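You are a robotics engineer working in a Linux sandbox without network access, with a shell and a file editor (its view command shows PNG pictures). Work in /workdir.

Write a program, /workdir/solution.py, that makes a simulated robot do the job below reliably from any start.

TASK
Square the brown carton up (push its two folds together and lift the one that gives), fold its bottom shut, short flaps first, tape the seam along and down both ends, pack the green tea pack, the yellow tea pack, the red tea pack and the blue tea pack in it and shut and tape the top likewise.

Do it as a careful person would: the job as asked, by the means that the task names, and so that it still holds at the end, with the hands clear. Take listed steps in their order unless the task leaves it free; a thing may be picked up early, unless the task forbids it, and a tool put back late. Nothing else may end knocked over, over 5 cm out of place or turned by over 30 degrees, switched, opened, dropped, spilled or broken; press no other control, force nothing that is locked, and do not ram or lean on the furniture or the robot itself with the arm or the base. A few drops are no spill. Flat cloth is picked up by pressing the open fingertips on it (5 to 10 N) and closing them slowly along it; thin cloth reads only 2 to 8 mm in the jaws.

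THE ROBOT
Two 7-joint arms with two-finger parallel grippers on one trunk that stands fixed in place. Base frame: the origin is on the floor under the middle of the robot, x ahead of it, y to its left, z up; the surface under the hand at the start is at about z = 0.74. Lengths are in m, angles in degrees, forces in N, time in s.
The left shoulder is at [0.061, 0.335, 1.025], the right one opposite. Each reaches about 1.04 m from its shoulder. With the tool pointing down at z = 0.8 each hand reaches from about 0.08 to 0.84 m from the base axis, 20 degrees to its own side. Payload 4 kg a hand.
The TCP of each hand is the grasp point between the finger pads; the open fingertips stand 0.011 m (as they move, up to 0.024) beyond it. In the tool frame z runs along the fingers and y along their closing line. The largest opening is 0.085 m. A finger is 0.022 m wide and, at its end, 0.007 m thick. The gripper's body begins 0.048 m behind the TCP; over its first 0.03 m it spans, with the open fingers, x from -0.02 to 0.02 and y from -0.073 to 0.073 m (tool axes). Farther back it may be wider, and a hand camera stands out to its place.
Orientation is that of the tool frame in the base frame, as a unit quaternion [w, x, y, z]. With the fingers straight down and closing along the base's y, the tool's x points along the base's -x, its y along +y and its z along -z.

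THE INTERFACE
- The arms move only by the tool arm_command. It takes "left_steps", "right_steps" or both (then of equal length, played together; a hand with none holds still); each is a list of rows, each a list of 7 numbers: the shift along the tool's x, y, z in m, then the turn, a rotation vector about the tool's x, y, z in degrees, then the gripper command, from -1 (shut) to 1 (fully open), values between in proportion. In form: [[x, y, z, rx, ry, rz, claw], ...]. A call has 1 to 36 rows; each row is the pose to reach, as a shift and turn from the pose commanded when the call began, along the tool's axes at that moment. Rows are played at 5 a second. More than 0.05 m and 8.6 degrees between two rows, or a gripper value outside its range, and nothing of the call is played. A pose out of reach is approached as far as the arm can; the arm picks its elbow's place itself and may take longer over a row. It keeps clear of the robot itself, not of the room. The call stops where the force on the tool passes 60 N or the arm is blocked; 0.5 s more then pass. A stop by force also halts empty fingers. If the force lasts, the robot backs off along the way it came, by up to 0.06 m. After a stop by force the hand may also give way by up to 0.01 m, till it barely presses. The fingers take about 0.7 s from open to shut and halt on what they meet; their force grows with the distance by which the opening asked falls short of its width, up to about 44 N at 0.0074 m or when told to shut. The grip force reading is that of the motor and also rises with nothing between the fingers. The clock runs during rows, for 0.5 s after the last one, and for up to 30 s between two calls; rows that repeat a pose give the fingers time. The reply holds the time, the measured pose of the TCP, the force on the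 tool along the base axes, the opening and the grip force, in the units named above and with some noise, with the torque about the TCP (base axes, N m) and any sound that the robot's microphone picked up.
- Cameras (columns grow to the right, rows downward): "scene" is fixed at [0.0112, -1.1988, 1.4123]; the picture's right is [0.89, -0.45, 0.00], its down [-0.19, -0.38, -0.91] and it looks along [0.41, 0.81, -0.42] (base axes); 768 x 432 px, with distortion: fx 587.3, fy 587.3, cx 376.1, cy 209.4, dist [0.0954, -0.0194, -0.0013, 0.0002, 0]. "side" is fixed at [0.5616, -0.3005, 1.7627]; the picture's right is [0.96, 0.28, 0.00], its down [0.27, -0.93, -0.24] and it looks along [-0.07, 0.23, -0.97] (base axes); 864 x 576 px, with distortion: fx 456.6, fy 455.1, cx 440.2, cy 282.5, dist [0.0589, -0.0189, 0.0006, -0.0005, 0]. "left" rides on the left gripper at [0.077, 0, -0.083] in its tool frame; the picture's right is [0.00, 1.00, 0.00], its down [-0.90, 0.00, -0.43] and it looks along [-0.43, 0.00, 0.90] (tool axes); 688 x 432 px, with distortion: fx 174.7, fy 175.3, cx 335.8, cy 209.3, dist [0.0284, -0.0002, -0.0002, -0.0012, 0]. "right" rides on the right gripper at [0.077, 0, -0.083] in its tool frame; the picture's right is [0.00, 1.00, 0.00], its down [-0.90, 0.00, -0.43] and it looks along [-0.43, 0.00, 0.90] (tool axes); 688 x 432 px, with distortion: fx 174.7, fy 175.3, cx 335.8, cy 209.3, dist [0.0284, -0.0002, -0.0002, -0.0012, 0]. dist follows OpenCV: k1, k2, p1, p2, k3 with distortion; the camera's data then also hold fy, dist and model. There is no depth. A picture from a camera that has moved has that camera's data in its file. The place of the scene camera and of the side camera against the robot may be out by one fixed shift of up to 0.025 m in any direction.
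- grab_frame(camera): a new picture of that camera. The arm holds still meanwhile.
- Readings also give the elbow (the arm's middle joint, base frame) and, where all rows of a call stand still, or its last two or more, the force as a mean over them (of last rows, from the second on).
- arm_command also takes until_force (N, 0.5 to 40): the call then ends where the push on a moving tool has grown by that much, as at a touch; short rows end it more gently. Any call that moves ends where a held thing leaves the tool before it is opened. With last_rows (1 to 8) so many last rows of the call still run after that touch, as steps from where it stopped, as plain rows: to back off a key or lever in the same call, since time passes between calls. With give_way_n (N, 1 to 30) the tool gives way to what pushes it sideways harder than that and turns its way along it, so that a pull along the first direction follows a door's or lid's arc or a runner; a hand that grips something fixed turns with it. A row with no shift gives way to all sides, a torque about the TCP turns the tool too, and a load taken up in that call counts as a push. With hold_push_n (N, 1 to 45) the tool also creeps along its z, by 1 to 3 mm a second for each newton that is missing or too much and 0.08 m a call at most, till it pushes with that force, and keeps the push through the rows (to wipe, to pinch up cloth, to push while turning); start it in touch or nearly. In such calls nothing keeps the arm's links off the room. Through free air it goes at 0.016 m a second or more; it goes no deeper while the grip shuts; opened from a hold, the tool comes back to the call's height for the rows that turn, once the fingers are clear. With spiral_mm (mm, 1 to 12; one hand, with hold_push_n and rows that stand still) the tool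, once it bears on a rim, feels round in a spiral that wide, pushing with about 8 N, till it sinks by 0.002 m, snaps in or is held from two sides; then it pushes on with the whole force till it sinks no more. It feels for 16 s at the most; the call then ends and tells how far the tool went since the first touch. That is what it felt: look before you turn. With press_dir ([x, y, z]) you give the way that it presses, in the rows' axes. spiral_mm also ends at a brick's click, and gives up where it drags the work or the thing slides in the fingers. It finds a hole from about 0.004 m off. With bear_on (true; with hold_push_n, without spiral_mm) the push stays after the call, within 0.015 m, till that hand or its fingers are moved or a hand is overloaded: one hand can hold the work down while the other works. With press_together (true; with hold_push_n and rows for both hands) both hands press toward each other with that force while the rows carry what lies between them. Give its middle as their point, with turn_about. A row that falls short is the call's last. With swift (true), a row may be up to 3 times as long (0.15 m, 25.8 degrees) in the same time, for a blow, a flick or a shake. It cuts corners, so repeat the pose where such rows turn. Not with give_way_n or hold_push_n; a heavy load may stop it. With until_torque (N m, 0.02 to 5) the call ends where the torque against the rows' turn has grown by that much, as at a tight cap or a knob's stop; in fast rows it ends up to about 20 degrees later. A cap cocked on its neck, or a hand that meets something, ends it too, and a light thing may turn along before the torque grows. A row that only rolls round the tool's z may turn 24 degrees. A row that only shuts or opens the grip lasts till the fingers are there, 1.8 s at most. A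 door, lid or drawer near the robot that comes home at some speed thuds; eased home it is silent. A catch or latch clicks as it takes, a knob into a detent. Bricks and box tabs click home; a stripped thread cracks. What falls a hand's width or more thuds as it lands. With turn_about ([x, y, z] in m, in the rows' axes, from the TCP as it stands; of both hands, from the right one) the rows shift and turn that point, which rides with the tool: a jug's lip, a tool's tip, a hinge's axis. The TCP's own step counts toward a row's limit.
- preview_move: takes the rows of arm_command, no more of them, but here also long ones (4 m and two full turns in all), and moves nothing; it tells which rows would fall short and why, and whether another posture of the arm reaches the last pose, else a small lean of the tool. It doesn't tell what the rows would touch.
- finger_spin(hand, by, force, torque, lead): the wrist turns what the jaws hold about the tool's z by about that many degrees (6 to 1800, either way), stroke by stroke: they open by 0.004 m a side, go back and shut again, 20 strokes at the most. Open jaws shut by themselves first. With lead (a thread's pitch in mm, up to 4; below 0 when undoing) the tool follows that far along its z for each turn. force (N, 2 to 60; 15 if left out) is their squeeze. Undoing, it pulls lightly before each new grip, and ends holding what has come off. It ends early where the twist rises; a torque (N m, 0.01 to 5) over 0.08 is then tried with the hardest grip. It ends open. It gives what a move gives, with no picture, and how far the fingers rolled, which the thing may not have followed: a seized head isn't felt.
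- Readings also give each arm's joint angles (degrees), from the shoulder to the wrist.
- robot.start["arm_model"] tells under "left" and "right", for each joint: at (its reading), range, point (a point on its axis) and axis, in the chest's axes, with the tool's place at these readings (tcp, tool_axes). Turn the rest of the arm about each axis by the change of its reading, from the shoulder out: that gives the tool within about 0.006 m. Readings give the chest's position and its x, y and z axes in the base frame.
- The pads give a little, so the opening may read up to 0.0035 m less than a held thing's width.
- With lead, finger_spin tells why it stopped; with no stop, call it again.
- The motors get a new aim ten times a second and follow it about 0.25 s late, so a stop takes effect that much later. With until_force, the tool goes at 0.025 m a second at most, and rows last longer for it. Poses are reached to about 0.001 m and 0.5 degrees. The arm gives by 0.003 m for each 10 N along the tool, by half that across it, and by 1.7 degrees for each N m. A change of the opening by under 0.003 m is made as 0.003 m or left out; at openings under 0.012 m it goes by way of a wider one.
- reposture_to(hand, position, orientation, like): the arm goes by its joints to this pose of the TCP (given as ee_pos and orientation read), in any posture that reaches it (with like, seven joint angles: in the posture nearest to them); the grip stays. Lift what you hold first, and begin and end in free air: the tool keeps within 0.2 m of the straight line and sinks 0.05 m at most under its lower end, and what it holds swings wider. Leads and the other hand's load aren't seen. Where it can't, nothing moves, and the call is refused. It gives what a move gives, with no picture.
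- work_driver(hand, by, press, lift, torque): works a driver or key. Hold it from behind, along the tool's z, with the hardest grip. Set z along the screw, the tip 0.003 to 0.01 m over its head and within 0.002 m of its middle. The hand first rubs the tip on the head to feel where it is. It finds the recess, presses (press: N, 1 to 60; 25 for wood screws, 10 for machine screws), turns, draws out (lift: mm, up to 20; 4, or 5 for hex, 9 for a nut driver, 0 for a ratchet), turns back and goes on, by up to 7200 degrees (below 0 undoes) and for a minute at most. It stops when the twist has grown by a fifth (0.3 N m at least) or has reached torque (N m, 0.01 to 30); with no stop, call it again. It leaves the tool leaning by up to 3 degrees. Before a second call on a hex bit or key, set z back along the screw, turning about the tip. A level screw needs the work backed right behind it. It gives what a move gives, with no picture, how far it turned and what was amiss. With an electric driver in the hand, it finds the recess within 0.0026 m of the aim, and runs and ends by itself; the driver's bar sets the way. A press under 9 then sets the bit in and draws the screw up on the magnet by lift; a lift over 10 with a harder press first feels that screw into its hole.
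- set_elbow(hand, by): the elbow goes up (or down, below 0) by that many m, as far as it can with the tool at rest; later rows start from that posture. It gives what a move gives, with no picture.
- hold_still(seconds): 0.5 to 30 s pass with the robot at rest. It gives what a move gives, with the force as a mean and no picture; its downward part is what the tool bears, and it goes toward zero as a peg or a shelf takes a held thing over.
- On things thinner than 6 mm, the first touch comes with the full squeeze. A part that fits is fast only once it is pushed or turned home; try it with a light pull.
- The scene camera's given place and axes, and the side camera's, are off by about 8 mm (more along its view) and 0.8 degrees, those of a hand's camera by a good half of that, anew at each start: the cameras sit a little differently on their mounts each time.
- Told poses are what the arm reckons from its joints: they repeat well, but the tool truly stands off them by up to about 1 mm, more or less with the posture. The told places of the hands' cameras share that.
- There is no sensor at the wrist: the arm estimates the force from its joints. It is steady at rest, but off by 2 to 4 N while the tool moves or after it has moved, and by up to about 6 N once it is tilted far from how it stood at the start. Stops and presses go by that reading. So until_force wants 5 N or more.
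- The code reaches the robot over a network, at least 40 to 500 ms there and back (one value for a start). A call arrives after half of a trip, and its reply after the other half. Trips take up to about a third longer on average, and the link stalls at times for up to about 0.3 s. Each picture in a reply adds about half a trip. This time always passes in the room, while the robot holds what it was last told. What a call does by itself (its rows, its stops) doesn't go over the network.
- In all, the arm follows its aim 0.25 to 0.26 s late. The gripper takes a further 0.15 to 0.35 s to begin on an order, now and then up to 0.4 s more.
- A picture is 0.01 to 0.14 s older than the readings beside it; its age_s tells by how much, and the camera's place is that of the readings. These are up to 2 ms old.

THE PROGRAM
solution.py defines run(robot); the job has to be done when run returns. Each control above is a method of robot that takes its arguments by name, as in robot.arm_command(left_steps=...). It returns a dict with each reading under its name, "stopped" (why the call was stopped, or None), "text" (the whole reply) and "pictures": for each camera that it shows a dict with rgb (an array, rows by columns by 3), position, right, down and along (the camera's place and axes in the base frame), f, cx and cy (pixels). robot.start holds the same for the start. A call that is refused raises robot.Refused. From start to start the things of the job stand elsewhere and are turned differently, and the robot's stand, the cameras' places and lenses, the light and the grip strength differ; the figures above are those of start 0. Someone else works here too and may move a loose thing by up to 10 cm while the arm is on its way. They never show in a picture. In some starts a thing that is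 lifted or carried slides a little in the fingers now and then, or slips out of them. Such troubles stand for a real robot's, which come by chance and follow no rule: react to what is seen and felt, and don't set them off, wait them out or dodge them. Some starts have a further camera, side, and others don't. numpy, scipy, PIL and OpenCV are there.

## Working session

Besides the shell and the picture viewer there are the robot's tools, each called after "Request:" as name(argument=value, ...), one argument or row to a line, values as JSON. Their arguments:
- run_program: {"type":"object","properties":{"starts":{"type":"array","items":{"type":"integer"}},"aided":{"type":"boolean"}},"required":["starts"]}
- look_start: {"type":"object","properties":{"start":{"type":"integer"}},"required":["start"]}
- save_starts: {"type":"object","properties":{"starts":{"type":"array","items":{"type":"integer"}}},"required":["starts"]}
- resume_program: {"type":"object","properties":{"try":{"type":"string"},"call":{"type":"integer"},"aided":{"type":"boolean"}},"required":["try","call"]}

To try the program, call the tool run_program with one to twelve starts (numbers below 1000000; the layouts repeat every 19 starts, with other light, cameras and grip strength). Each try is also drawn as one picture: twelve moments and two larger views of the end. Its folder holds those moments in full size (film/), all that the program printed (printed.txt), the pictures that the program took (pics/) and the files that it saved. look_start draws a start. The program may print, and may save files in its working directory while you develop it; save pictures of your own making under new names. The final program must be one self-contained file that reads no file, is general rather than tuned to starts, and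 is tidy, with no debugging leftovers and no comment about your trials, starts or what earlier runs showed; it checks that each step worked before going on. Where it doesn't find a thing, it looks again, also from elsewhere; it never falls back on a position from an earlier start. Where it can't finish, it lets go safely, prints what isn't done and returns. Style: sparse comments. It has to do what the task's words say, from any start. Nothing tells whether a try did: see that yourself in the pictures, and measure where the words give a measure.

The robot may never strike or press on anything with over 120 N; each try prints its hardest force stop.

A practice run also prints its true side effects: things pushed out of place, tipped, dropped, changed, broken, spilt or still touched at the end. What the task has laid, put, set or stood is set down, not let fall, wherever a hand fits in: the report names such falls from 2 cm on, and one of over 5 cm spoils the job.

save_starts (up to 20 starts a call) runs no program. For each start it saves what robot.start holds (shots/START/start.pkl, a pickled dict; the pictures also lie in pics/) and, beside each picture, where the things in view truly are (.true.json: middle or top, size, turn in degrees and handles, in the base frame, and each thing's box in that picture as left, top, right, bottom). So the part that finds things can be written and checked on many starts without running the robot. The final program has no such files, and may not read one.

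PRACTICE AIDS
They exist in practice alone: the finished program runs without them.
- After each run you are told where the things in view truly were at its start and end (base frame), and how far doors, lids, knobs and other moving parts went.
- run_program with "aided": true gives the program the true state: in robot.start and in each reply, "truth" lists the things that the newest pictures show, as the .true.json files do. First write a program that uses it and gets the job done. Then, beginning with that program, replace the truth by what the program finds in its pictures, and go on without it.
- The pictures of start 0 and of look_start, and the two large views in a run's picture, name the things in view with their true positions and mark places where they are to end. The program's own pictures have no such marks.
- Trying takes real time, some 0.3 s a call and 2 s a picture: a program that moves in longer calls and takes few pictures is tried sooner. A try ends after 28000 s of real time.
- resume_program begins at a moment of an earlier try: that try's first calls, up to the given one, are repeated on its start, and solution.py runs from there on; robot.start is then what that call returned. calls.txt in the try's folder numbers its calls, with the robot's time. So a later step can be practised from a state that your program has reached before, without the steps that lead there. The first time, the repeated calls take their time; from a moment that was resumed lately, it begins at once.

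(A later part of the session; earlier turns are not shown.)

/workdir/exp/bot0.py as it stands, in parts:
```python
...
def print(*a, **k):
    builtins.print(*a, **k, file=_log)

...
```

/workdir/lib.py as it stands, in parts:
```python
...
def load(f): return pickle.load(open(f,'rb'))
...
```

Request:
run_program(
  starts=[127,128,129,130,131,132,133],
)

```text
start 127: the program ran to its end; ended at 787 s after 398 calls; force stops 0; side effects: none; picture: runs/070_start127/film.png
truly, at the start (base frame, m): brown carton middle [0.551, 0.037, 0.742], turned -104.0 degrees; tea pack middle [0.392, 0.096, 0.78], turned -145.0 degrees; brown carton inside top [0.508, 0.048, 0.814], turned -104.0 degrees; tea pack middle [0.278, 0.191, 0.78], turned 13.0 degrees; tea pack middle [0.479, 0.211, 0.78], turned 170.0 degrees; tea pack middle [0.386, 0.208, 0.78], turned -73.0 degrees; brown carton back bottom flap middle [0.433, -0.077, 0.751], turned to 0.0 degrees (shut 90.0, open 0.0); brown carton back wall middle [0.516, -0.098, 0.751], turned to 178.0 degrees (shut 90.0, open 0.0); brown carton front bottom flap middle [0.468, 0.059, 0.742], turned to -0.0 degrees (shut 90.0, open 0.0); brown carton left bottom flap middle [0.479, 0.087, 0.748], turned to 0.0 degrees (shut 90.0, open 0.0); brown carton back top flap middle [0.6, -0.12, 0.751], turned to 0.0 degrees (shut 90.0, open 0.0); brown carton left wall middle [0.559, 0.067, 0.748], turned to 2.0 degrees (shut 90.0, open 0.0); brown carton front top flap middle [0.635, 0.016, 0.742], turned to -0.0 degrees (shut 90.0, open 0.0); brown carton left top flap middle [0.639, 0.046, 0.748], turned to 0.0 degrees (shut 90.0, open 0.0); carton leaflet middle [0.778, -0.125, 0.873], turned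 -93.0 degrees
truly, at the end (base frame, m): brown carton middle [0.453, -0.262, 0.792], turned -150.0 degrees; tea pack middle [0.48, -0.2, 0.787], turned -150.0 degrees; brown carton inside top [0.417, -0.2, 0.748], turned -150.0 degrees; tea pack middle [0.393, -0.25, 0.787], turned 29.0 degrees; tea pack middle [0.447, -0.144, 0.787], turned 29.0 degrees; tea pack middle [0.362, -0.198, 0.787], turned 30.0 degrees; brown carton left top flap middle [0.474, -0.167, 0.839], turned to 90.0 degrees (shut 90.0, open 0.0); brown carton right top flap middle [0.36, -0.233, 0.839], turned to 90.0 degrees (shut 90.0, open 0.0); brown carton back top flap middle [0.399, -0.168, 0.843], turned to 90.3 degrees (shut 90.0, open 0.0); brown carton front top flap middle [0.435, -0.231, 0.843], turned to 90.3 degrees (shut 90.0, open 0.0); brown carton left wall middle [0.505, -0.149, 0.792], turned to 89.9 degrees (shut 90.0, open 0.0); brown carton right wall middle [0.329, -0.25, 0.792], turned to 89.9 degrees (shut 90.0, open 0.0); brown carton back wall middle [0.381, -0.137, 0.792], turned to 90.1 degrees (shut 90.0, open 0.0); brown carton left bottom flap middle [0.474, -0.167, 0.745], turned to 89.7 degrees (shut 90.0, open 0.0); brown carton back bottom flap middle [0.399, -0.168, 0.742], turned to 90.0 degrees (shut 90.0, open 0.0); brown carton front bottom flap middle [0.435, -0.231, 0.742], turned to 90.0 degrees (shut 90.0, open 0.0)
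truly, parts that move: brown carton back bottom flap turns from 90 (shut) to 0 (open) degrees: 0 at the start, 0 to 90.3 on the way, 90 at the end; brown carton back wall turns from 90 (shut) to 0 (open) degrees: 178 at the start, 45 to 178 on the way, 90.1 at the end; brown carton front bottom flap turns from 90 (shut) to 0 (open) degrees: -0 at the start, -0.3 to 90.4 on the way, 90 at the end; brown carton left bottom flap turns from 90 (shut) to 0 (open) degrees: 0 at the start, 0 to 90 on the way, 89.7 at the end; brown carton back top flap turns from 90 (shut) to 0 (open) degrees: 0 at the start, -0.2 to 90.4 on the way, 90.3 at the end; brown carton left wall turns from 90 (shut) to 0 (open) degrees: 2 at the start, 2 to 135 on the way, 89.9 at the end; brown carton front top flap turns from 90 (shut) to 0 (open) degrees: -0 at the start, -0.8 to 90.3 on the way, 90.3 at the end; brown carton left top flap turns from 90 (shut) to 0 (open) degrees: 0 at the start, -4.5 to 90.4 on the way, 90 at the end
survey: stopped in row 18 (left hand): the arm was blocked (hand on the other arm); the commanded pose is now the measured one
survey: stopped in row 5 (left hand): the arm was blocked (hand on the other arm); the commanded pose is now the measured one
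The carton is packed and taped.

start 128: the program ran to its end; ended at 863 s after 427 calls; force stops 0; side effects: none; picture: runs/070_start128/film.png
truly, at the start (base frame, m): brown carton middle [0.433, -0.261, 0.742], turned -76.0 degrees; tea pack middle [0.387, -0.077, 0.78], turned -152.0 degrees; brown carton inside top [0.389, -0.271, 0.813], turned -76.0 degrees; tea pack middle [0.404, 0.026, 0.78], turned -71.0 degrees; tea pack middle [0.503, -0.075, 0.78], turned -66.0 degrees; tea pack middle [0.607, 0.077, 0.78], turned -48.0 degrees; brown carton back wall middle [0.466, -0.396, 0.751], turned to 178.0 degrees (shut 90.0, open 0.0); brown carton left wall middle [0.425, -0.231, 0.748], turned to 2.0 degrees (shut 90.0, open 0.0); brown carton back top flap middle [0.55, -0.376, 0.751], turned to 0.0 degrees (shut 90.0, open 0.0); brown carton back bottom flap middle [0.382, -0.417, 0.751], turned to 0.0 degrees (shut 90.0, open 0.0); brown carton left top flap middle [0.505, -0.212, 0.748], turned to 0.0 degrees (shut 90.0, open 0.0); brown carton left bottom flap middle [0.345, -0.251, 0.748], turned to 0.0 degrees (shut 90.0, open 0.0); brown carton front top flap middle [0.517, -0.24, 0.742], turned to 0.0 degrees (shut 90.0, open 0.0); brown carton front bottom flap middle [0.349, -0.281, 0.742], turned to 0.0 degrees (shut 90.0, open 0.0); brown carton right wall middle [0.473, -0.426, 0.744], turned to 2.0 degrees (shut 90.0, open 0.0); brown carton right top flap middle [0.553, -0.406, 0.744], turned to -0.0 degrees (shut 90.0, open 0.0)
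truly, at the end (base frame, m): brown carton middle [0.465, -0.292, 0.792], turned -157.0 degrees; tea pack middle [0.498, -0.237, 0.787], turned -157.0 degrees; brown carton inside top [0.436, -0.226, 0.748], turned -157.0 degrees; tea pack middle [0.406, -0.276, 0.787], turned -157.0 degrees; tea pack middle [0.47, -0.176, 0.787], turned 23.0 degrees; tea pack middle [0.38, -0.218, 0.787], turned 24.0 degrees; brown carton left top flap middle [0.497, -0.2, 0.839], turned to 90.0 degrees (shut 90.0, open 0.0); brown carton right top flap middle [0.375, -0.252, 0.839], turned to 90.0 degrees (shut 90.0, open 0.0); brown carton back top flap middle [0.422, -0.193, 0.843], turned to 90.3 degrees (shut 90.0, open 0.0); brown carton front top flap middle [0.45, -0.259, 0.843], turned to 90.3 degrees (shut 90.0, open 0.0); brown carton left wall middle [0.53, -0.185, 0.792], turned to 89.9 degrees (shut 90.0, open 0.0); brown carton right wall middle [0.343, -0.266, 0.792], turned to 89.9 degrees (shut 90.0, open 0.0); brown carton back wall middle [0.408, -0.16, 0.792], turned to 90.1 degrees (shut 90.0, open 0.0); brown carton left bottom flap middle [0.497, -0.2, 0.745], turned to 89.7 degrees (shut 90.0, open 0.0); brown carton back bottom flap middle [0.422, -0.193, 0.742], turned to 90.0 degrees (shut 90.0, open 0.0); brown carton front bottom flap middle [0.45, -0.259, 0.742], turned to 90.0 degrees (shut 90.0, open 0.0)
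truly, parts that move: brown carton back wall turns from 90 (shut) to 0 (open) degrees: 178 at the start, 45 to 178 on the way, 90.1 at the end; brown carton left wall turns from 90 (shut) to 0 (open) degrees: 2 at the start, 2 to 135 on the way, 89.9 at the end; brown carton back top flap turns from 90 (shut) to 0 (open) degrees: 0 at the start, -0.6 to 90.3 on the way, 90.3 at the end; brown carton back bottom flap turns from 90 (shut) to 0 (open) degrees: 0 at the start, 0 to 90.3 on the way, 90 at the end; brown carton left top flap turns from 90 (shut) to 0 (open) degrees: 0 at the start, -4 to 90.2 on the way, 90 at the end; brown carton left bottom flap turns from 90 (shut) to 0 (open) degrees: 0 at the start, 0 to 90 on the way, 89.7 at the end; brown carton front top flap turns from 90 (shut) to 0 (open) degrees: 0 at the start, -0.8 to 90.3 on the way, 90.3 at the end; brown carton front bottom flap turns from 90 (shut) to 0 (open) degrees: 0 at the start, 0 to 90.3 on the way, 90 at the end
The carton is packed and taped.

start 129: the program ran to its end; ended at 849 s after 449 calls; force stops 0; side effects: none; picture: runs/070_start129/film.png
truly, at the start (base frame, m): brown carton middle [0.354, -0.278, 0.742], turned -55.0 degrees; tea pack middle [0.318, -0.056, 0.78], turned 116.0 degrees; brown carton inside top [0.318, -0.303, 0.813], turned -55.0 degrees; tea pack middle [0.482, 0.01, 0.78], turned 3.0 degrees; tea pack middle [0.449, -0.074, 0.78], turned -18.0 degrees; tea pack middle [0.493, 0.104, 0.78], turned -167.0 degrees; brown carton back top flap middle [0.505, -0.342, 0.751], turned to 0.0 degrees (shut 90.0, open 0.0); brown carton back wall middle [0.435, -0.392, 0.751], turned to 178.0 degrees (shut 90.0, open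 0.0); brown carton right wall middle [0.452, -0.416, 0.744], turned to 2.0 degrees (shut 90.0, open 0.0); brown carton front top flap middle [0.424, -0.228, 0.742], turned to 0.0 degrees (shut 90.0, open 0.0); brown carton left top flap middle [0.404, -0.205, 0.748], turned to 0.0 degrees (shut 90.0, open 0.0); brown carton left wall middle [0.337, -0.253, 0.748], turned to 2.0 degrees (shut 90.0, open 0.0); brown carton back bottom flap middle [0.364, -0.442, 0.751], turned to 0.0 degrees (shut 90.0, open 0.0); carton leaflet middle [0.707, -0.302, 0.873], turned -96.0 degrees; brown carton right bottom flap middle [0.385, -0.464, 0.744], turned to -0.0 degrees (shut 90.0, open 0.0); brown carton front bottom flap middle [0.284, -0.327, 0.742], turned to 0.0 degrees (shut 90.0, open 0.0)
truly, at the end (base frame, m): brown carton middle [0.446, -0.291, 0.792], turned -154.0 degrees; tea pack middle [0.477, -0.236, 0.787], turned -155.0 degrees; brown carton inside top [0.414, -0.226, 0.748], turned -154.0 degrees; tea pack middle [0.385, -0.275, 0.787], turned 26.0 degrees; tea pack middle [0.447, -0.174, 0.787], turned -154.0 degrees; tea pack middle [0.358, -0.218, 0.787], turned 27.0 degrees; brown carton right top flap middle [0.355, -0.255, 0.839], turned to 90.0 degrees (shut 90.0, open 0.0); brown carton left top flap middle [0.474, -0.197, 0.839], turned to 90.0 degrees (shut 90.0, open 0.0); brown carton front top flap middle [0.43, -0.259, 0.843], turned to 90.3 degrees (shut 90.0, open 0.0); brown carton back top flap middle [0.398, -0.194, 0.843], turned to 90.3 degrees (shut 90.0, open 0.0); brown carton right wall middle [0.323, -0.271, 0.792], turned to 90.0 degrees (shut 90.0, open 0.0); brown carton left wall middle [0.506, -0.181, 0.792], turned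 to 90.0 degrees (shut 90.0, open 0.0); brown carton back wall middle [0.383, -0.162, 0.792], turned to 90.0 degrees (shut 90.0, open 0.0); brown carton left bottom flap middle [0.474, -0.197, 0.745], turned to 89.7 degrees (shut 90.0, open 0.0); brown carton front bottom flap middle [0.43, -0.259, 0.742], turned to 90.0 degrees (shut 90.0, open 0.0); brown carton back bottom flap middle [0.398, -0.194, 0.742], turned to 90.0 degrees (shut 90.0, open 0.0)
truly, parts that move: brown carton back top flap turns from 90 (shut) to 0 (open) degrees: 0 at the start, -0.9 to 90.3 on the way, 90.3 at the end; brown carton back wall turns from 90 (shut) to 0 (open) degrees: 178 at the start, 45 to 178 on the way, 90 at the end; brown carton right wall turns from 90 (shut) to 0 (open) degrees: 2 at the start, 2 to 135 on the way, 90 at the end; brown carton front top flap turns from 90 (shut) to 0 (open) degrees: 0 at the start, -0.8 to 90.3 on the way, 90.3 at the end; brown carton left top flap turns from 90 (shut) to 0 (open) degrees: 0 at the start, -2.7 to 90 on the way, 90 at the end; brown carton left wall turns from 90 (shut) to 0 (open) degrees: 2 at the start, 2 to 135 on the way, 90 at the end; brown carton back bottom flap turns from 90 (shut) to 0 (open) degrees: 0 at the start, 0 to 90.3 on the way, 90 at the end; brown carton right bottom flap turns from 90 (shut) to 0 (open) degrees: -0 at the start, -0 to 90 on the way, 89.7 at the end
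clear_way: the green tea pack slipped out of the fingers
The carton is packed and taped.

start 130: the program ran to its end; ended at 933 s after 401 calls; force stops 0; side effects: none; picture: runs/070_start130/film.png
truly, at the start (base frame, m): brown carton middle [0.39, -0.14, 0.742], turned -86.0 degrees; tea pack middle [0.247, 0.161, 0.78], turned -179.0 degrees; brown carton inside top [0.346, -0.143, 0.813], turned -86.0 degrees; tea pack middle [0.561, 0.134, 0.78], turned -102.0 degrees; tea pack middle [0.245, 0.012, 0.78], turned -16.0 degrees; tea pack middle [0.381, 0.081, 0.78], turned 77.0 degrees; brown carton back wall middle [0.401, -0.279, 0.751], turned to 178.0 degrees (shut 90.0, open 0.0); brown carton back top flap middle [0.487, -0.272, 0.751], turned to 0.0 degrees (shut 90.0, open 0.0); brown carton left wall middle [0.388, -0.11, 0.748], turned to 2.0 degrees (shut 90.0, open 0.0); brown carton right wall middle [0.404, -0.309, 0.744], turned to 2.0 degrees (shut 90.0, open 0.0); brown carton back bottom flap middle [0.315, -0.286, 0.751], turned to 0.0 degrees (shut 90.0, open 0.0); brown carton left top flap middle [0.47, -0.103, 0.748], turned to 0.0 degrees (shut 90.0, open 0.0); brown carton front top flap middle [0.477, -0.133, 0.742], turned to 0.0 degrees (shut 90.0, open 0.0); brown carton right top flap middle [0.486, -0.303, 0.744], turned to -0.0 degrees (shut 90.0, open 0.0); brown carton left bottom flap middle [0.306, -0.116, 0.748], turned to 0.0 degrees (shut 90.0, open 0.0); brown carton front bottom flap middle [0.304, -0.146, 0.742], turned to 0.0 degrees (shut 90.0, open 0.0)
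truly, at the end (base frame, m): brown carton middle [0.451, -0.263, 0.792], turned -151.0 degrees; tea pack middle [0.479, -0.206, 0.787], turned -151.0 degrees; brown carton inside top [0.417, -0.2, 0.748], turned -151.0 degrees; tea pack middle [0.393, -0.253, 0.787], turned -151.0 degrees; tea pack middle [0.448, -0.148, 0.787], turned -151.0 degrees; tea pack middle [0.36, -0.195, 0.787], turned -151.0 degrees; brown carton right top flap middle [0.359, -0.233, 0.839], turned to 90.0 degrees (shut 90.0, open 0.0); brown carton left top flap middle [0.474, -0.168, 0.839], turned to 90.0 degrees (shut 90.0, open 0.0); brown carton back top flap middle [0.399, -0.169, 0.843], turned to 90.3 degrees (shut 90.0, open 0.0); brown carton front top flap middle [0.434, -0.232, 0.843], turned to 90.3 degrees (shut 90.0, open 0.0); brown carton right wall middle [0.327, -0.25, 0.792], turned to 89.9 degrees (shut 90.0, open 0.0); brown carton left wall middle [0.505, -0.151, 0.792], turned to 89.9 degrees (shut 90.0, open 0.0); brown carton back wall middle [0.381, -0.138, 0.792], turned to 90.1 degrees (shut 90.0, open 0.0); brown carton right bottom flap middle [0.359, -0.233, 0.745], turned to 89.7 degrees (shut 90.0, open 0.0); brown carton left bottom flap middle [0.474, -0.168, 0.745], turned to 89.7 degrees (shut 90.0, open 0.0); brown carton back bottom flap middle [0.399, -0.169, 0.742], turned to 90.0 degrees (shut 90.0, open 0.0)
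truly, parts that move: brown carton back wall turns from 90 (shut) to 0 (open) degrees: 178 at the start, 45 to 178 on the way, 90.1 at the end; brown carton back top flap turns from 90 (shut) to 0 (open) degrees: 0 at the start, -0.7 to 90.3 on the way, 90.3 at the end; brown carton left wall turns from 90 (shut) to 0 (open) degrees: 2 at the start, 2 to 135 on the way, 89.9 at the end; brown carton right wall turns from 90 (shut) to 0 (open) degrees: 2 at the start, 2 to 135 on the way, 89.9 at the end; brown carton back bottom flap turns from 90 (shut) to 0 (open) degrees: 0 at the start, 0 to 90.3 on the way, 90 at the end; brown carton left top flap turns from 90 (shut) to 0 (open) degrees: 0 at the start, -3.4 to 90 on the way, 90 at the end; brown carton front top flap turns from 90 (shut) to 0 (open) degrees: 0 at the start, -1.1 to 90.3 on the way, 90.3 at the end; brown carton right top flap turns from 90 (shut) to 0 (open) degrees: -0 at the start, -4.1 to 90.4 on the way, 90 at the end
The carton is packed and taped.

start 131: the program ran to its end; ended at 816 s after 391 calls; force stops 0; side effects: none; picture: runs/070_start131/film.png
truly, at the start (base frame, m): brown carton middle [0.442, -0.197, 0.742], turned -64.0 degrees; tea pack middle [0.376, -0.011, 0.78], turned 76.0 degrees; brown carton inside top [0.402, -0.216, 0.814], turned -64.0 degrees; tea pack middle [0.639, -0.01, 0.78], turned 132.0 degrees; tea pack middle [0.506, 0.038, 0.78], turned -43.0 degrees; tea pack middle [0.634, 0.097, 0.78], turned 107.0 degrees; brown carton back wall middle [0.503, -0.323, 0.751], turned to 178.0 degrees (shut 90.0, open 0.0); brown carton back bottom flap middle [0.425, -0.36, 0.751], turned to 0.0 degrees (shut 90.0, open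 0.0); brown carton right bottom flap middle [0.442, -0.386, 0.744], turned to -0.0 degrees (shut 90.0, open 0.0); brown carton right wall middle [0.516, -0.35, 0.744], turned to 2.0 degrees (shut 90.0, open 0.0); brown carton back top flap middle [0.581, -0.286, 0.751], turned to 0.0 degrees (shut 90.0, open 0.0); brown carton front bottom flap middle [0.364, -0.234, 0.742], turned to -0.0 degrees (shut 90.0, open 0.0); brown carton left bottom flap middle [0.355, -0.205, 0.748], turned to 0.0 degrees (shut 90.0, open 0.0); brown carton left wall middle [0.429, -0.17, 0.748], turned to 2.0 degrees (shut 90.0, open 0.0); brown carton front top flap middle [0.52, -0.159, 0.742], turned to -0.0 degrees (shut 90.0, open 0.0); brown carton left top flap middle [0.504, -0.134, 0.748], turned to 0.0 degrees (shut 90.0, open 0.0)
truly, at the end (base frame, m): brown carton middle [0.471, -0.266, 0.792], turned -154.0 degrees; tea pack middle [0.501, -0.206, 0.787], turned 27.0 degrees; brown carton inside top [0.439, -0.202, 0.748], turned -154.0 degrees; tea pack middle [0.412, -0.251, 0.787], turned 26.0 degrees; tea pack middle [0.471, -0.15, 0.787], turned 25.0 degrees; tea pack middle [0.382, -0.196, 0.787], turned -154.0 degrees; brown carton right top flap middle [0.38, -0.231, 0.839], turned to 90.0 degrees (shut 90.0, open 0.0); brown carton left top flap middle [0.498, -0.173, 0.839], turned to 90.0 degrees (shut 90.0, open 0.0); brown carton back top flap middle [0.423, -0.169, 0.843], turned to 90.3 degrees (shut 90.0, open 0.0); brown carton front top flap middle [0.455, -0.234, 0.843], turned to 90.3 degrees (shut 90.0, open 0.0); brown carton right wall middle [0.348, -0.247, 0.792], turned to 89.9 degrees (shut 90.0, open 0.0); brown carton left wall middle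 [0.53, -0.157, 0.792], turned to 89.9 degrees (shut 90.0, open 0.0); brown carton back wall middle [0.407, -0.137, 0.792], turned to 90.1 degrees (shut 90.0, open 0.0); brown carton left bottom flap middle [0.498, -0.173, 0.745], turned to 89.7 degrees (shut 90.0, open 0.0); brown carton back bottom flap middle [0.423, -0.169, 0.742], turned to 90.0 degrees (shut 90.0, open 0.0); brown carton front bottom flap middle [0.455, -0.234, 0.742], turned to 90.0 degrees (shut 90.0, open 0.0)
truly, parts that move: brown carton back wall turns from 90 (shut) to 0 (open) degrees: 178 at the start, 45 to 178 on the way, 90.1 at the end; brown carton back bottom flap turns from 90 (shut) to 0 (open) degrees: 0 at the start, 0 to 90.4 on the way, 90 at the end; brown carton right bottom flap turns from 90 (shut) to 0 (open) degrees: -0 at the start, -0 to 90.2 on the way, 89.7 at the end; brown carton right wall turns from 90 (shut) to 0 (open) degrees: 2 at the start, 2 to 135 on the way, 89.9 at the end; brown carton back top flap turns from 90 (shut) to 0 (open) degrees: 0 at the start, -0.9 to 90.3 on the way, 90.3 at the end; brown carton front bottom flap turns from 90 (shut) to 0 (open) degrees: -0 at the start, -0.1 to 90.3 on the way, 90 at the end; brown carton left bottom flap turns from 90 (shut) to 0 (open) degrees: 0 at the start, 0 to 90.1 on the way, 89.7 at the end; brown carton left wall turns from 90 (shut) to 0 (open) degrees: 2 at the start, 2 to 135 on the way, 89.9 at the end
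The carton is packed and taped.

start 132: the program ran to its end; ended at 767 s after 394 calls; force stops 0; side effects: none; picture: runs/070_start132/film.png
truly, at the start (base frame, m): brown carton middle [0.495, -0.165, 0.742], turned -99.0 degrees; tea pack middle [0.347, 0.006, 0.78], turned -178.0 degrees; brown carton inside top [0.451, -0.158, 0.813], turned -99.0 degrees; tea pack middle [0.53, 0.144, 0.78], turned -96.0 degrees; tea pack middle [0.633, 0.176, 0.78], turned -82.0 degrees; tea pack middle [0.605, 0.038, 0.78], turned 132.0 degrees; brown carton left bottom flap middle [0.418, -0.123, 0.748], turned to 0.0 degrees (shut 90.0, open 0.0); brown carton left wall middle [0.499, -0.136, 0.748], turned to 2.0 degrees (shut 90.0, open 0.0); brown carton front bottom flap middle [0.409, -0.152, 0.742], turned to 0.0 degrees (shut 90.0, open 0.0); brown carton back bottom flap middle [0.387, -0.29, 0.751], turned to 0.0 degrees (shut 90.0, open 0.0); brown carton left top flap middle [0.581, -0.149, 0.748], turned to 0.0 degrees (shut 90.0, open 0.0); brown carton back wall middle [0.473, -0.304, 0.751], turned to 178.0 degrees (shut 90.0, open 0.0); brown carton front top flap middle [0.58, -0.179, 0.742], turned to 0.0 degrees (shut 90.0, open 0.0); brown carton back top flap middle [0.558, -0.317, 0.751], turned to 0.0 degrees (shut 90.0, open 0.0)
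truly, at the end (base frame, m): brown carton middle [0.477, -0.264, 0.792], turned -154.0 degrees; tea pack middle [0.506, -0.204, 0.787], turned -153.0 degrees; brown carton inside top [0.445, -0.199, 0.748], turned -154.0 degrees; tea pack middle [0.417, -0.248, 0.787], turned -155.0 degrees; tea pack middle [0.479, -0.147, 0.787], turned 25.0 degrees; tea pack middle [0.388, -0.193, 0.787], turned -154.0 degrees; brown carton left top flap middle [0.505, -0.17, 0.839], turned to 90.0 degrees (shut 90.0, open 0.0); brown carton right top flap middle [0.386, -0.228, 0.839], turned to 90.0 degrees (shut 90.0, open 0.0); brown carton back top flap middle [0.429, -0.167, 0.843], turned to 90.3 degrees (shut 90.0, open 0.0); brown carton front top flap middle [0.461, -0.232, 0.843], turned to 90.3 degrees (shut 90.0, open 0.0); brown carton right wall middle [0.354, -0.244, 0.792], turned to 89.9 degrees (shut 90.0, open 0.0); brown carton left wall middle [0.537, -0.155, 0.792], turned to 89.9 degrees (shut 90.0, open 0.0); brown carton back wall middle [0.414, -0.135, 0.792], turned to 90.1 degrees (shut 90.0, open 0.0); brown carton left bottom flap middle [0.505, -0.17, 0.745], turned to 89.7 degrees (shut 90.0, open 0.0); brown carton back bottom flap middle [0.429, -0.167, 0.742], turned to 90.0 degrees (shut 90.0, open 0.0); brown carton front bottom flap middle [0.461, -0.232, 0.742], turned to 90.0 degrees (shut 90.0, open 0.0)
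truly, parts that move: brown carton left bottom flap turns from 90 (shut) to 0 (open) degrees: 0 at the start, 0 to 90 on the way, 89.7 at the end; brown carton left wall turns from 90 (shut) to 0 (open) degrees: 2 at the start, 2 to 135 on the way, 89.9 at the end; brown carton front bottom flap turns from 90 (shut) to 0 (open) degrees: 0 at the start, -0.2 to 90.4 on the way, 90 at the end; brown carton back bottom flap turns from 90 (shut) to 0 (open) degrees: 0 at the start, 0 to 90.3 on the way, 90 at the end; brown carton left top flap turns from 90 (shut) to 0 (open) degrees: 0 at the start, -4.1 to 90.7 on the way, 90 at the end; brown carton back wall turns from 90 (shut) to 0 (open) degrees: 178 at the start, 45 to 178 on the way, 90.1 at the end; brown carton front top flap turns from 90 (shut) to 0 (open) degrees: 0 at the start, -0.6 to 90.3 on the way, 90.3 at the end; brown carton back top flap turns from 90 (shut) to 0 (open) degrees: 0 at the start, -0.5 to 90.4 on the way, 90.3 at the end
The carton is packed and taped.

start 133: the program ran to its end; ended at 879 s after 452 calls; force stops 0; side effects: none; picture: runs/070_start133/film.png
truly, at the start (base frame, m): brown carton middle [0.527, -0.166, 0.742], turned -83.0 degrees; tea pack middle [0.366, -0.013, 0.78], turned 149.0 degrees; brown carton inside top [0.483, -0.171, 0.813], turned -83.0 degrees; tea pack middle [0.356, 0.114, 0.78], turned -166.0 degrees; tea pack middle [0.501, 0.018, 0.78], turned -63.0 degrees; tea pack middle [0.626, 0.01, 0.78], turned -125.0 degrees; brown carton back bottom flap middle [0.458, -0.315, 0.751], turned to 0.0 degrees (shut 90.0, open 0.0); brown carton back wall middle [0.544, -0.305, 0.751], turned to 178.0 degrees (shut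 90.0, open 0.0); brown carton front bottom flap middle [0.441, -0.176, 0.742], turned to 0.0 degrees (shut 90.0, open 0.0); brown carton left bottom flap middle [0.442, -0.145, 0.748], turned to 0.0 degrees (shut 90.0, open 0.0); brown carton left wall middle [0.524, -0.136, 0.748], turned to 2.0 degrees (shut 90.0, open 0.0); brown carton right bottom flap middle [0.465, -0.344, 0.744], turned to -0.0 degrees (shut 90.0, open 0.0); brown carton right wall middle [0.547, -0.335, 0.744], turned to 2.0 degrees (shut 90.0, open 0.0); brown carton back top flap middle [0.629, -0.294, 0.751], turned to 0.0 degrees (shut 90.0, open 0.0); brown carton front top flap middle [0.613, -0.155, 0.742], turned to 0.0 degrees (shut 90.0, open 0.0); brown carton left top flap middle [0.605, -0.126, 0.748], turned to 0.0 degrees (shut 90.0, open 0.0)
truly, at the end (base frame, m): brown carton middle [0.453, -0.265, 0.792], turned -151.0 degrees; tea pack middle [0.479, -0.204, 0.787], turned 29.0 degrees; brown carton inside top [0.418, -0.202, 0.748], turned -151.0 degrees; tea pack middle [0.392, -0.253, 0.787], turned -152.0 degrees; tea pack middle [0.448, -0.148, 0.787], turned 29.0 degrees; tea pack middle [0.361, -0.196, 0.787], turned 29.0 degrees; brown carton left top flap middle [0.476, -0.17, 0.839], turned to 90.0 degrees (shut 90.0, open 0.0); brown carton right top flap middle [0.36, -0.234, 0.839], turned to 90.0 degrees (shut 90.0, open 0.0); brown carton back top flap middle [0.4, -0.17, 0.843], turned to 90.3 degrees (shut 90.0, open 0.0); brown carton front top flap middle [0.435, -0.234, 0.843], turned to 90.3 degrees (shut 90.0, open 0.0); brown carton left wall middle [0.507, -0.152, 0.792], turned to 90.0 degrees (shut 90.0, open 0.0); brown carton right wall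 middle [0.329, -0.251, 0.792], turned to 90.0 degrees (shut 90.0, open 0.0); brown carton back wall middle [0.383, -0.139, 0.792], turned to 90.0 degrees (shut 90.0, open 0.0); brown carton left bottom flap middle [0.476, -0.17, 0.745], turned to 89.7 degrees (shut 90.0, open 0.0); brown carton back bottom flap middle [0.4, -0.17, 0.742], turned to 90.0 degrees (shut 90.0, open 0.0); brown carton front bottom flap middle [0.435, -0.234, 0.742], turned to 90.0 degrees (shut 90.0, open 0.0)
truly, parts that move: brown carton back bottom flap turns from 90 (shut) to 0 (open) degrees: 0 at the start, 0 to 90.3 on the way, 90 at the end; brown carton back wall turns from 90 (shut) to 0 (open) degrees: 178 at the start, 45 to 178 on the way, 90 at the end; brown carton front bottom flap turns from 90 (shut) to 0 (open) degrees: 0 at the start, -0.2 to 90.3 on the way, 90 at the end; brown carton left bottom flap turns from 90 (shut) to 0 (open) degrees: 0 at the start, 0 to 90 on the way, 89.7 at the end; brown carton left wall turns from 90 (shut) to 0 (open) degrees: 2 at the start, 2 to 135 on the way, 90 at the end; brown carton right bottom flap turns from 90 (shut) to 0 (open) degrees: -0 at the start, -0 to 90 on the way, 89.7 at the end; brown carton right wall turns from 90 (shut) to 0 (open) degrees: 2 at the start, 2 to 135 on the way, 90 at the end; brown carton back top flap turns from 90 (shut) to 0 (open) degrees: 0 at the start, -1.4 to 90.3 on the way, 90.3 at the end
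tape: the tape gun slid in the fingers
stow: the red tea pack slipped out of the fingers
The carton is packed and taped.
```

```bash
cd /workdir && cp solution.py tmp/final_070.py && head -32 runs/070_start127/calls.txt | tr '\n' ';' && ./mk "until=job.room is not None"
```

```text
1 4.4 s arm_command;2 5.3 s arm_command;3 6.1 s arm_command;4 6.9 s arm_command;5 8.8 s arm_command;6 9.6 s arm_command;7 10.4 s arm_command;8 11.2 s arm_command;9 17.3 s arm_command;10 18.4 s hold_still;11 19.6 s hold_still;12 19.7 s grab_frame;13 19.9 s grab_frame;14 27.9 s arm_command;15 29.0 s hold_still;16 29.2 s grab_frame;17 29.5 s grab_frame;18 32.9 s arm_command;19 34.0 s hold_still;20 34.1 s grab_frame;21 34.3 s grab_frame;22 36.9 s arm_command;23 38.0 s hold_still;24 38.1 s grab_frame;25 38.3 s grab_frame;26 41.3 s arm_command;27 42.4 s hold_still;28 42.5 s grab_frame;29 42.7 s grab_frame;30 63.3 s arm_command;31 64.4 s hold_still;32 64.5 s grab_frame;
```

Request:
run_program(
  starts=[127],
  aided=true,
)

```text
start 127: the program ran to its end; ended at 54 s after 36 calls; force stops 0; side effects: none; picture: runs/071_start127/film.png
truly, at the start (base frame, m): brown carton middle [0.551, 0.037, 0.742], turned -104.0 degrees; tea pack middle [0.392, 0.096, 0.78], turned -145.0 degrees; brown carton inside top [0.508, 0.048, 0.814], turned -104.0 degrees; tea pack middle [0.278, 0.191, 0.78], turned 13.0 degrees; tea pack middle [0.479, 0.211, 0.78], turned 170.0 degrees; tea pack middle [0.386, 0.208, 0.78], turned -73.0 degrees; brown carton back bottom flap middle [0.433, -0.077, 0.751], turned to 0.0 degrees (shut 90.0, open 0.0); brown carton back wall middle [0.516, -0.098, 0.751], turned to 178.0 degrees (shut 90.0, open 0.0); brown carton front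 bottom flap middle [0.468, 0.059, 0.742], turned to -0.0 degrees (shut 90.0, open 0.0); brown carton left bottom flap middle [0.479, 0.087, 0.748], turned to 0.0 degrees (shut 90.0, open 0.0); brown carton back top flap middle [0.6, -0.12, 0.751], turned to 0.0 degrees (shut 90.0, open 0.0); brown carton left wall middle [0.559, 0.067, 0.748], turned to 2.0 degrees (shut 90.0, open 0.0); brown carton front top flap middle [0.635, 0.016, 0.742], turned to -0.0 degrees (shut 90.0, open 0.0); brown carton left top flap middle [0.639, 0.046, 0.748], turned to 0.0 degrees (shut 90.0, open 0.0); carton leaflet middle [0.778, -0.125, 0.873], turned -93.0 degrees
truly, at the end (base frame, m): tea pack middle [0.392, 0.096, 0.78], turned -145.0 degrees; brown carton inside top [0.508, 0.048, 0.814], turned -104.0 degrees; tea pack middle [0.278, 0.191, 0.78], turned 13.0 degrees; tea pack middle [0.479, 0.211, 0.78], turned 170.0 degrees; tea pack middle [0.386, 0.208, 0.78], turned -73.0 degrees; red tape gun middle [0.548, -0.463, 0.769], turned 5.0 degrees; brown carton back wall middle [0.516, -0.098, 0.751], turned to 178.0 degrees (shut 90.0, open 0.0); brown carton right wall middle [0.509, -0.127, 0.744], turned to 2.0 degrees (shut 90.0, open 0.0); brown carton back bottom flap middle [0.433, -0.077, 0.751], turned to 0.0 degrees (shut 90.0, open 0.0); brown carton right bottom flap middle [0.429, -0.107, 0.744], turned to -0.0 degrees (shut 90.0, open 0.0); brown carton back top flap middle [0.6, -0.12, 0.751], turned to 0.0 degrees (shut 90.0, open 0.0); brown carton right top flap middle [0.589, -0.148, 0.744], turned to -0.0 degrees (shut 90.0, open 0.0); brown carton front bottom flap middle [0.468, 0.059, 0.742], turned to -0.0 degrees (shut 90.0, open 0.0);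 brown carton left wall middle [0.559, 0.067, 0.748], turned to 2.0 degrees (shut 90.0, open 0.0); carton leaflet middle [0.778, -0.125, 0.873], turned -93.0 degrees; brown carton left bottom flap middle [0.479, 0.087, 0.748], turned to 0.0 degrees (shut 90.0, open 0.0)
truly, parts that move: brown carton back bottom flap turns from 90 (shut) to 0 (open) degrees: 0 at the start, 0 to 0 on the way, 0 at the end; brown carton back wall turns from 90 (shut) to 0 (open) degrees: 178 at the start, 178 to 178 on the way, 178 at the end; brown carton front bottom flap turns from 90 (shut) to 0 (open) degrees: -0 at the start, -0 to -0 on the way, -0 at the end; brown carton left bottom flap turns from 90 (shut) to 0 (open) degrees: 0 at the start, 0 to 0 on the way, 0 at the end; brown carton back top flap turns from 90 (shut) to 0 (open) degrees: 0 at the start, 0 to 0 on the way, 0 at the end; brown carton left wall turns from 90 (shut) to 0 (open) degrees: 2 at the start, 2 to 2 on the way, 2 at the end; brown carton front top flap turns from 90 (shut) to 0 (open) degrees: -0 at the start, -0 to -0 on the way, -0 at the end; brown carton left top flap turns from 90 (shut) to 0 (open) degrees: 0 at the start, 0 to 0 on the way, 0 at the end
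survey: stopped in row 18 (left hand): the arm was blocked (hand on the other arm); the commanded pose is now the measured one
survey: stopped in row 5 (left hand): the arm was blocked (hand on the other arm); the commanded pose is now the measured one
survey: stopped in row 5 (left hand): the arm was blocked (hand on the other arm); the commanded pose is now the measured one
```

```bash
cd /workdir && ./lg 71_start127 0 20 220; cat > /tmp/t.py <<'E'
import pickle,glob,numpy as np
s=pickle.load(open('runs/071_start127/state000.pkl','rb'))
np.set_printoptions(precision=3,suppress=True)
for h in s['aim']: print(h,s['aim'][h][:3], s['model'][h]['at'])
print()
for f in sorted(glob.glob('runs/06[5-8]*/state000.pkl')):
    s=pickle.load(open(f,'rb'))
    print(f[5:17],*[(str(s['aim'][h][:3,3].round(2))+' %d '%np.degrees(np.arctan2(s['aim'][h][1,0],s['aim'][h][0,0]))+str(np.round(s['model'][h]['at']).astype(int))) for h in s['aim']])
E
python3 /tmp/t.py; ls shots | wc -l
```

```text
== 0 survey call 0 cpu 0
1 look_around:3 L:e44,-46,-1 F1,0,0 g85.2 R:e-20,141,-35 F-1,0,0 g85.2 | 0.534 -0.030 y-104.5 w2.0 f[0 0 -0 0] >stop18l the arm was blocked (hand on the other arm)
!! survey stop18l the arm was blocked (hand on the other arm)
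2 let_go:4 L:e0,0,2 F1,-2,1 g85.2 s0 R:e-2,3,0 F-2,2,1 g85.2 s0 
3 let_go:5 L:e0,0,2 F1,-2,1 g85.2 R:e-2,3,0 F-2,2,1 g85.2 
4 let_go:7 L:e0,0,2 F1,-2,1 g85.2 R:e-2,3,0 F-2,2,1 g85.2 
== 1 survey call 4 cpu 1
5 look_around:3 L:e42,-39,6 F1,-2,1 g85.2 R:e-34,215,-46 F2,0,0 g85.2 >stop5l the arm was blocked (hand on the other arm)
!! survey stop5l the arm was blocked (hand on the other arm)
6 let_go:4 L:F3,-2,1 g85.2 s0 R:e-1,3,-1 F-1,3,0 g85.2 s0 
7 let_go:5 L:F3,-2,1 g85.2 R:e-1,3,-1 F-1,3,0 g85.2 
8 let_go:7 L:F2,-2,1 g85.2 R:e-1,3,-1 F-1,3,0 g85.2 
== 2 survey call 8 cpu 1
9 look_around:3 L:e38,-40,13 F4,3,4 g85.2 R:e-45,239,-49 F-3,-4,-2 g85.2 >stop5l the arm was blocked (hand on the other arm)
!! survey stop5l the arm was blocked (hand on the other arm)
10 let_go:4 L:e2,0,0 F5,1,3 g85.2 s0 R:e-1,2,0 F-3,0,0 g85.2 s0 
11 let_go:5 L:e2,0,0 F5,1,3 g85.2 R:e-1,2,0 F-3,0,0 g85.2 
12 let_go:7 L:e2,0,0 F5,0,3 g85.2 R:e-1,2,0 F-3,0,0 g85.2 
== 3 survey call 12 cpu 1
13 look_around:3 L:e23,0,12 F24,-11,15 g85.7 R:e-52,273,-55 F-23,12,-13 g85.2 >left hand out of reach, approached as far as the arm can: row 2 (row 2: the arm would meet the other arm; short by 0.014 m and 3.0 degrees) >
14 look_around:3 L:e-4,0,-6 F0,-1,3 g85.2 R:e6,-10,4 F1,1,0 g85.2 
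15 look_around:3 reposture_to L:F4,0,1 g85.2 [ 15  34 -43  58  23  91 127]->[ 31  29 -12  59   6  91 138] 
16 look_around:3 reposture_to R:F1,1,2 g85.2 [ 32   0  18  99   9  71 -14]->[ -12   21   25   72   -9   87 -143] 
17 look_around:3 L:F1,0,1 g85.2 R:F0,-1,0 g85.2 
left [[-1.     0.     0.     0.45 ]
 [ 0.     1.     0.002  0.305]
 [ 0.     0.002 -1.     1.089]] [-31.71, 15.88, -47.11, 85.36, 11.76, 83.85, 164.41]
right [[-1.    -0.002  0.002  0.456]
 [-0.002  1.     0.    -0.06 ]
 [-0.002 -0.    -1.     1.014]] [22.2, 26.11, -18.81, 80.2, 8.49, 74.98, 138.65]

065_start100 [0.47 0.27 1.06] 180 [-15  18 -33  86  10  79 161] [ 0.44 -0.12  1.1 ] 180 [  5  20 -34  76  11  87 142]
065_start101 [0.41 0.2  1.09] -179 [-11  12 -39  87   8  83 152] [ 0.52 -0.16  1.03] -179 [ -4  31 -41  75  20  81 144]
065_start102 [0.5  0.21 1.04] -179 [ -7  25 -35  80  14  79 152] [ 0.48 -0.26  1.02] 180 [-33  34 -70  89  32  80 140]
065_start103 [0.46 0.29 1.11] -179 [-39  24 -69  80  22  90 152] [ 0.5  -0.21  1.04] -179 [-21  33 -62  81  29  83 140]
065_start104 [0.47 0.27 1.04] 180 [-29  24 -55  88  20  78 153] [ 0.42 -0.19  1.07] 180 [-10  15 -41  89  10  80 148]
065_start105 [0.5  0.2  1.02] -179 [ -9  27 -38  82  17  77 150] [ 0.5  -0.22  1.01] 180 [-24  34 -64  85  31  80 139]
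065_start106 [0.44 0.14 1.07] 180 [  9  17 -24  84   7  81 147] [ 0.4  -0.22  1.1 ] -179 [-38  19 -75  88  19  87 142]
066_start107 [0.54 0.24 1.  ] -179 [-21  37 -56  80  30  79 145] [ 0.5  -0.22  1.04] 179 [-23  32 -63  81  28  84 141]
066_start108 [0.48 0.4  1.02] -179 [  30   24   58   91  -20   77 -149] [ 0.45 -0.07  1.02] 179 [ 19  25 -22  81   9  76 139]
066_start109 [0.45 0.07 1.06] -179 [ 21  24 -20  74   8  83 140] [ 0.49 -0.4   1.02] -179 [  39   35   82   91  -35   84 -136]
066_start110 [0.45 0.08 1.03] 180 [ 16  25 -25  81  11  76 138] [ 0.5  -0.47  1.05] -179 [  19   29   60   80  -25   85 -140]
066_start111 [0.49 0.23 1.06] 180 [-15  23 -41  81  15  81 154] [ 0.43 -0.17  1.07] 180 [-12  19 -50  86  15  82 142]
066_start112 [0.45 0.11 1.11] 180 [ 12  20 -26  72   9  89 143] [ 0.47 -0.27  1.01] -179 [-37  35 -74  93  34  79 139]
067_start101 [0.41 0.2  1.09] -179 [-11  12 -39  87   8  83 152] [ 0.52 -0.16  1.03] -179 [ -4  31 -41  75  20  81 144]
067_start108 [0.48 0.4  1.02] -179 [  30   24   58   91  -20   77 -149] [ 0.45 -0.07  1.02] 179 [ 19  25 -22  81   9  76 139]
067_start110 [0.45 0.08 1.03] 180 [ 16  25 -25  81  11  76 138] [ 0.5  -0.47  1.05] -179 [  19   29   60   80  -25   85 -140]
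067_start16/ [0.49 0.24 1.02] -179 [ -8  21 -28  87  10  74 159] [ 0.43 -0.16  1.08] 180 [ -8  18 -44  84  13  82 143]
068_start113 [0.49 0.24 1.01] -179 [-10  22 -30  90  12  71 158] [ 0.48 -0.26  1.02] 180 [-34  33 -71  89  32  80 140]
068_start114 [0.45 0.09 1.04] 180 [ 14  23 -26  81  10  78 140] [ 0.41 -0.2   1.1 ] 180 [-30  21 -72  86  20  87 138]
068_start115 [0.52 0.16 1.03] 180 [ -4  31 -42  76  20  81 143] [ 0.46 -0.28  1.04] -179 [-40  30 -73  89  29  82 144]
068_start116 [0.44 0.14 1.06] -179 [ -2  21 -42  85  14  80 140] [ 0.5  -0.22  1.02] 180 [-19  31 -55  85  25  78 143]
068_start117 [0.48 0.26 1.08] -179 [ -5  17 -21  82   6  82 165] [ 0.43 -0.17  1.09] 179 [-11  17 -46  83  12  85 145]
068_start118 [0.53 0.33 1.07] 180 [  31   26   50   77  -20   86 -162] [ 0.43 -0.15  1.08] -179 [ -7  20 -47  83  14  83 141]
068_start119 [0.43 0.16 1.08] 180 [-10  18 -47  85  13  83 143] [ 0.43 -0.17  1.11] -179 [-12  17 -48  81  12  88 145]
19
```

View /workdir/runs/071_start127/film.png

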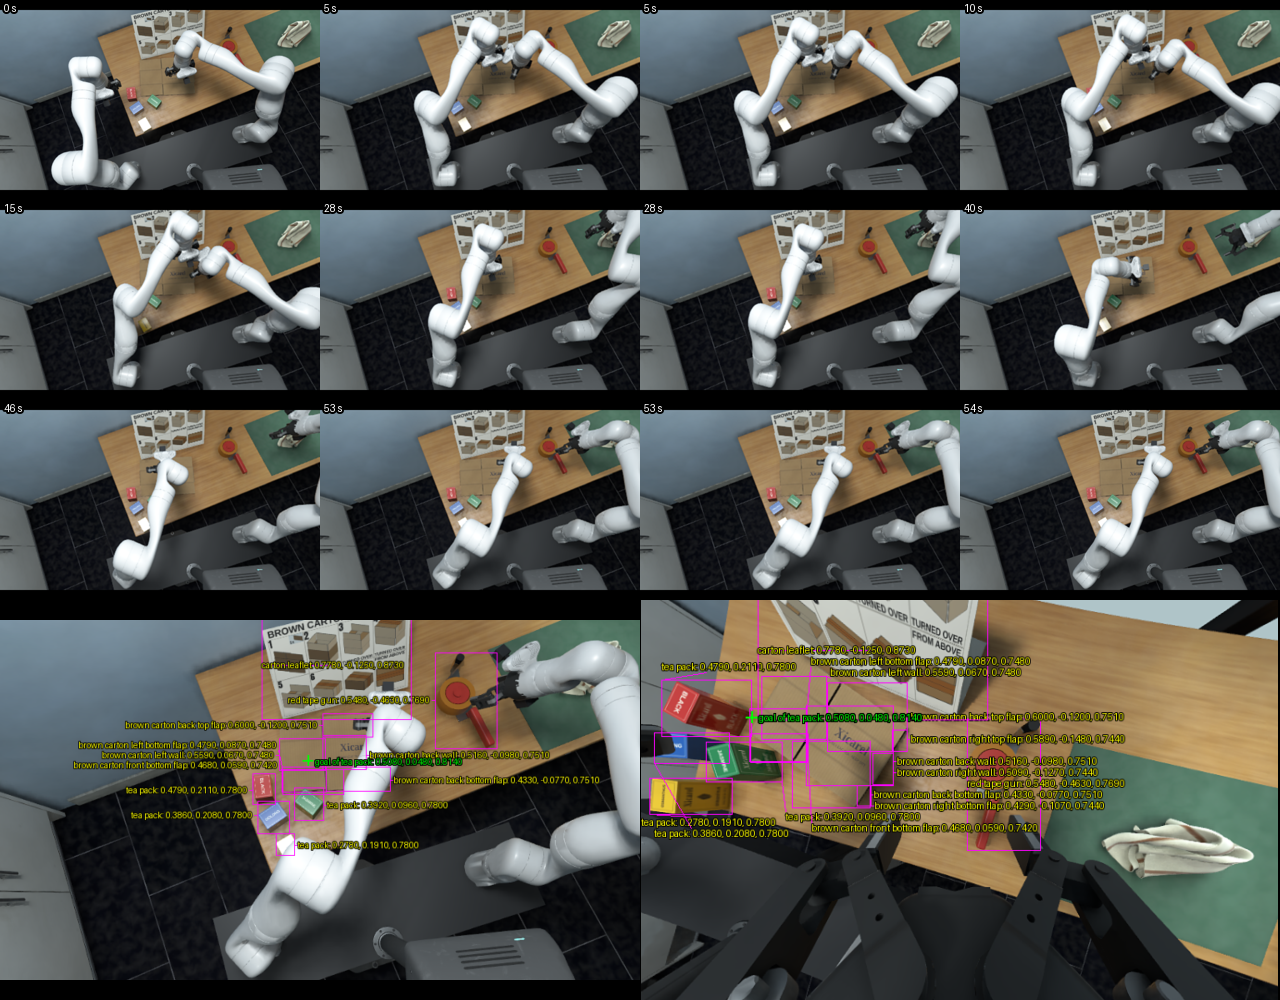

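```bash
cd /workdir && grep -H "other arm\|blocked" runs/04[4-9]*/log.txt runs/05*/log.txt runs/06*/log.txt runs/069*/printed.txt | sed -E 's/\| [^>]*//' | cut -c1-260 | head -30; grep -n "hand_balls\|\.balls(" src/*.py | cut -c1-170; grep -n "def clearance" -A12 src/*.py; grep -n "begin(\|lead_in" src/*.py | cut -c1-150
```

```text
runs/044_start16/log.txt:163 [314] tape:15 L:e26,5,32 F0,-1,-1 g75.2 >stopped in row 2 (left hand): the arm was blocked (hand on the other arm); the commanded pose is now the measured one
runs/044_start16/log.txt:!! tape stopped in row 2 (left hand): the arm was blocked (hand on the other arm); the commanded pose is now the measured one
runs/044_start16/log.txt:171 [323] tape:15 L:e19,1,52 F-2,0,-1 g74.9 >left hand out of reach, approached as far as the arm can: row 2 (row 2: the arm would meet the other arm; short by 0.014 m and 1.0 >stopped in row 2 (left hand): the arm was blocked (hand on
runs/044_start16/log.txt:!! tape stopped in row 2 (left hand): the arm was blocked (hand on the other arm); the commanded pose is now the measured one
runs/044_start16/log.txt:179 [331] tape:15 L:e14,1,36 F12,11,36 g74.9 >left hand out of reach, approached as far as the arm can: row 2 (row 2: the arm would meet the other arm; short by 0.003 m and 0.0
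runs/051_start20/log.txt:235 [533] approach:5 L:e-4,98,18 F1,-1,0 g60.0 R:F2,-1,0 g60.0 >left hand out of reach, approached as far as the arm can: row 11 (row 11: the arm would meet the other arm; short by 0.003 m and 0
runs/051_start20/log.txt:450 [1068] approach:5 L:e0,57,65 F1,1,2 g60.0 R:e0,-50,59 F2,0,0 g60.0 >left hand out of reach, approached as far as the arm can: row 2 (row 2: the arm would meet the other arm; short by 0.01 m and 0.0 
src/arms.py:45:        return self.chain[h].balls(self.joints(h), self.gap(h), self.at(h))
src/bench.py:113:        balls = np.vstack([hand_balls(at, gap) for at in (T, T @ pose(-0.04 * Z), shifted(T, 0.06 * Z))])
src/eyes.py:27:        arms = np.vstack([self.arms.balls(h) for h in (L, R)])
src/folder.py:38:    return np.vstack([*card, *(hand_balls(way[i], 0.075) for way in opening(Box(0, 0, 0)).values() for i in (0, -1))])
src/folder.py:137:            rooms = [clearance(np.vstack([hand_balls(T, 0.06) for T in way]), self.things("carton")) for way in options]
src/kin.py:8:def hand_balls(T, gap):
src/kin.py:54:        return np.vstack([hand_balls(T if tool is None else tool, gap)[1:], np.column_stack([links, [0.055] * 14])])
src/packer.py:205:            return self.lack(T, colour, 0.03) + 1000 * max(0, 0.01 - clearance(hand_balls(T, 0.03), left_hand))
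src/taper.py:150:        grips = [g for g in grips if clearance(hand_balls(g[0], 0.06)[:1], gun_solids(np.eye(4))) > 0.003]
src/shapes.py:91:def clearance(balls, solids):
src/shapes.py-92-    return min((((carry(inv(T), balls[:, :3]) @ shape.planes[:, :3].T + shape.planes[:, 3]).max(1) - balls[:, 3]).min()
src/shapes.py-93-                for shape, T in solids), default=1)
src/shapes.py-94-
src/shapes.py-95-
src/shapes.py-96-def seen(view, solids, others=()):
src/shapes.py-97-    """Of each solid, which of its points the view shows."""
src/shapes.py-98-    eye = view.T[:3, 3]
src/shapes.py-99-    shown = np.concatenate([shape.facing(carry(inv(T), eye)) for shape, T in solids])
src/shapes.py-100-    pts = np.vstack([carry(T, shape.points) for shape, T in solids])
src/shapes.py-101-    shown[shown] = view.shows(pts[shown])
src/shapes.py-102-    owner = np.repeat(np.arange(len(solids)), [len(shape.points) for shape, _ in solids])
src/shapes.py-103-    for i, (shape, T) in enumerate((*solids, *others)):
src/arms.py:129:    def lead_in(self, h, way):
src/arms.py:134:    def begin(self, ways, gaps=None, afresh=False):
src/arms.py:141:            margin = 0 if afresh else self.lead_in(h, way)[1]
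src/arms.py:150:        paths = {h: self.lead_in(h, way)[0] for h, way in ways.items()}
src/arms.py:158:            self.begin(ways, afresh=True)
src/bench.py:34:            self.arms.begin({h: [pose((x, shift - 0.15 - s * y, max(TABLE + z, self.high() + 0.03)),
src/bench.py:93:        self.arms.begin({h: self.framed(h, w) for h, w in ways.items()}, gaps)
src/bench.py:136:        self.arms.begin({h: [pose((0.4, y, TABLE + 0.33), aim(-Z, X))]})
src/packer.py:56:            self.arms.begin({R: [raised(over, TABLE + 0.22)]}, {R: OPEN})
src/packer.py:119:                arms.begin({h: [arms.above(h, F @ self.grip, CARRY), F @ self.grip]})
src/packer.py:181:            arms.begin({h: [arms.above(h, goal @ self.grip, height), goal @ self.grip]})
src/packer.py:259:            arms.begin({R: [raised(self.release_pose(), CARRY), self.release_pose()]})
src/taper.py:74:            arms.begin({R: [arms.above(R, back, self.high()), back] + way}, {R: 0.06})
src/taper.py:228:        self.arms.begin({L: [B @ pose((-0.12, -0.05, LID + 0.09), aim((0, 0.3, -1), -X))],
```

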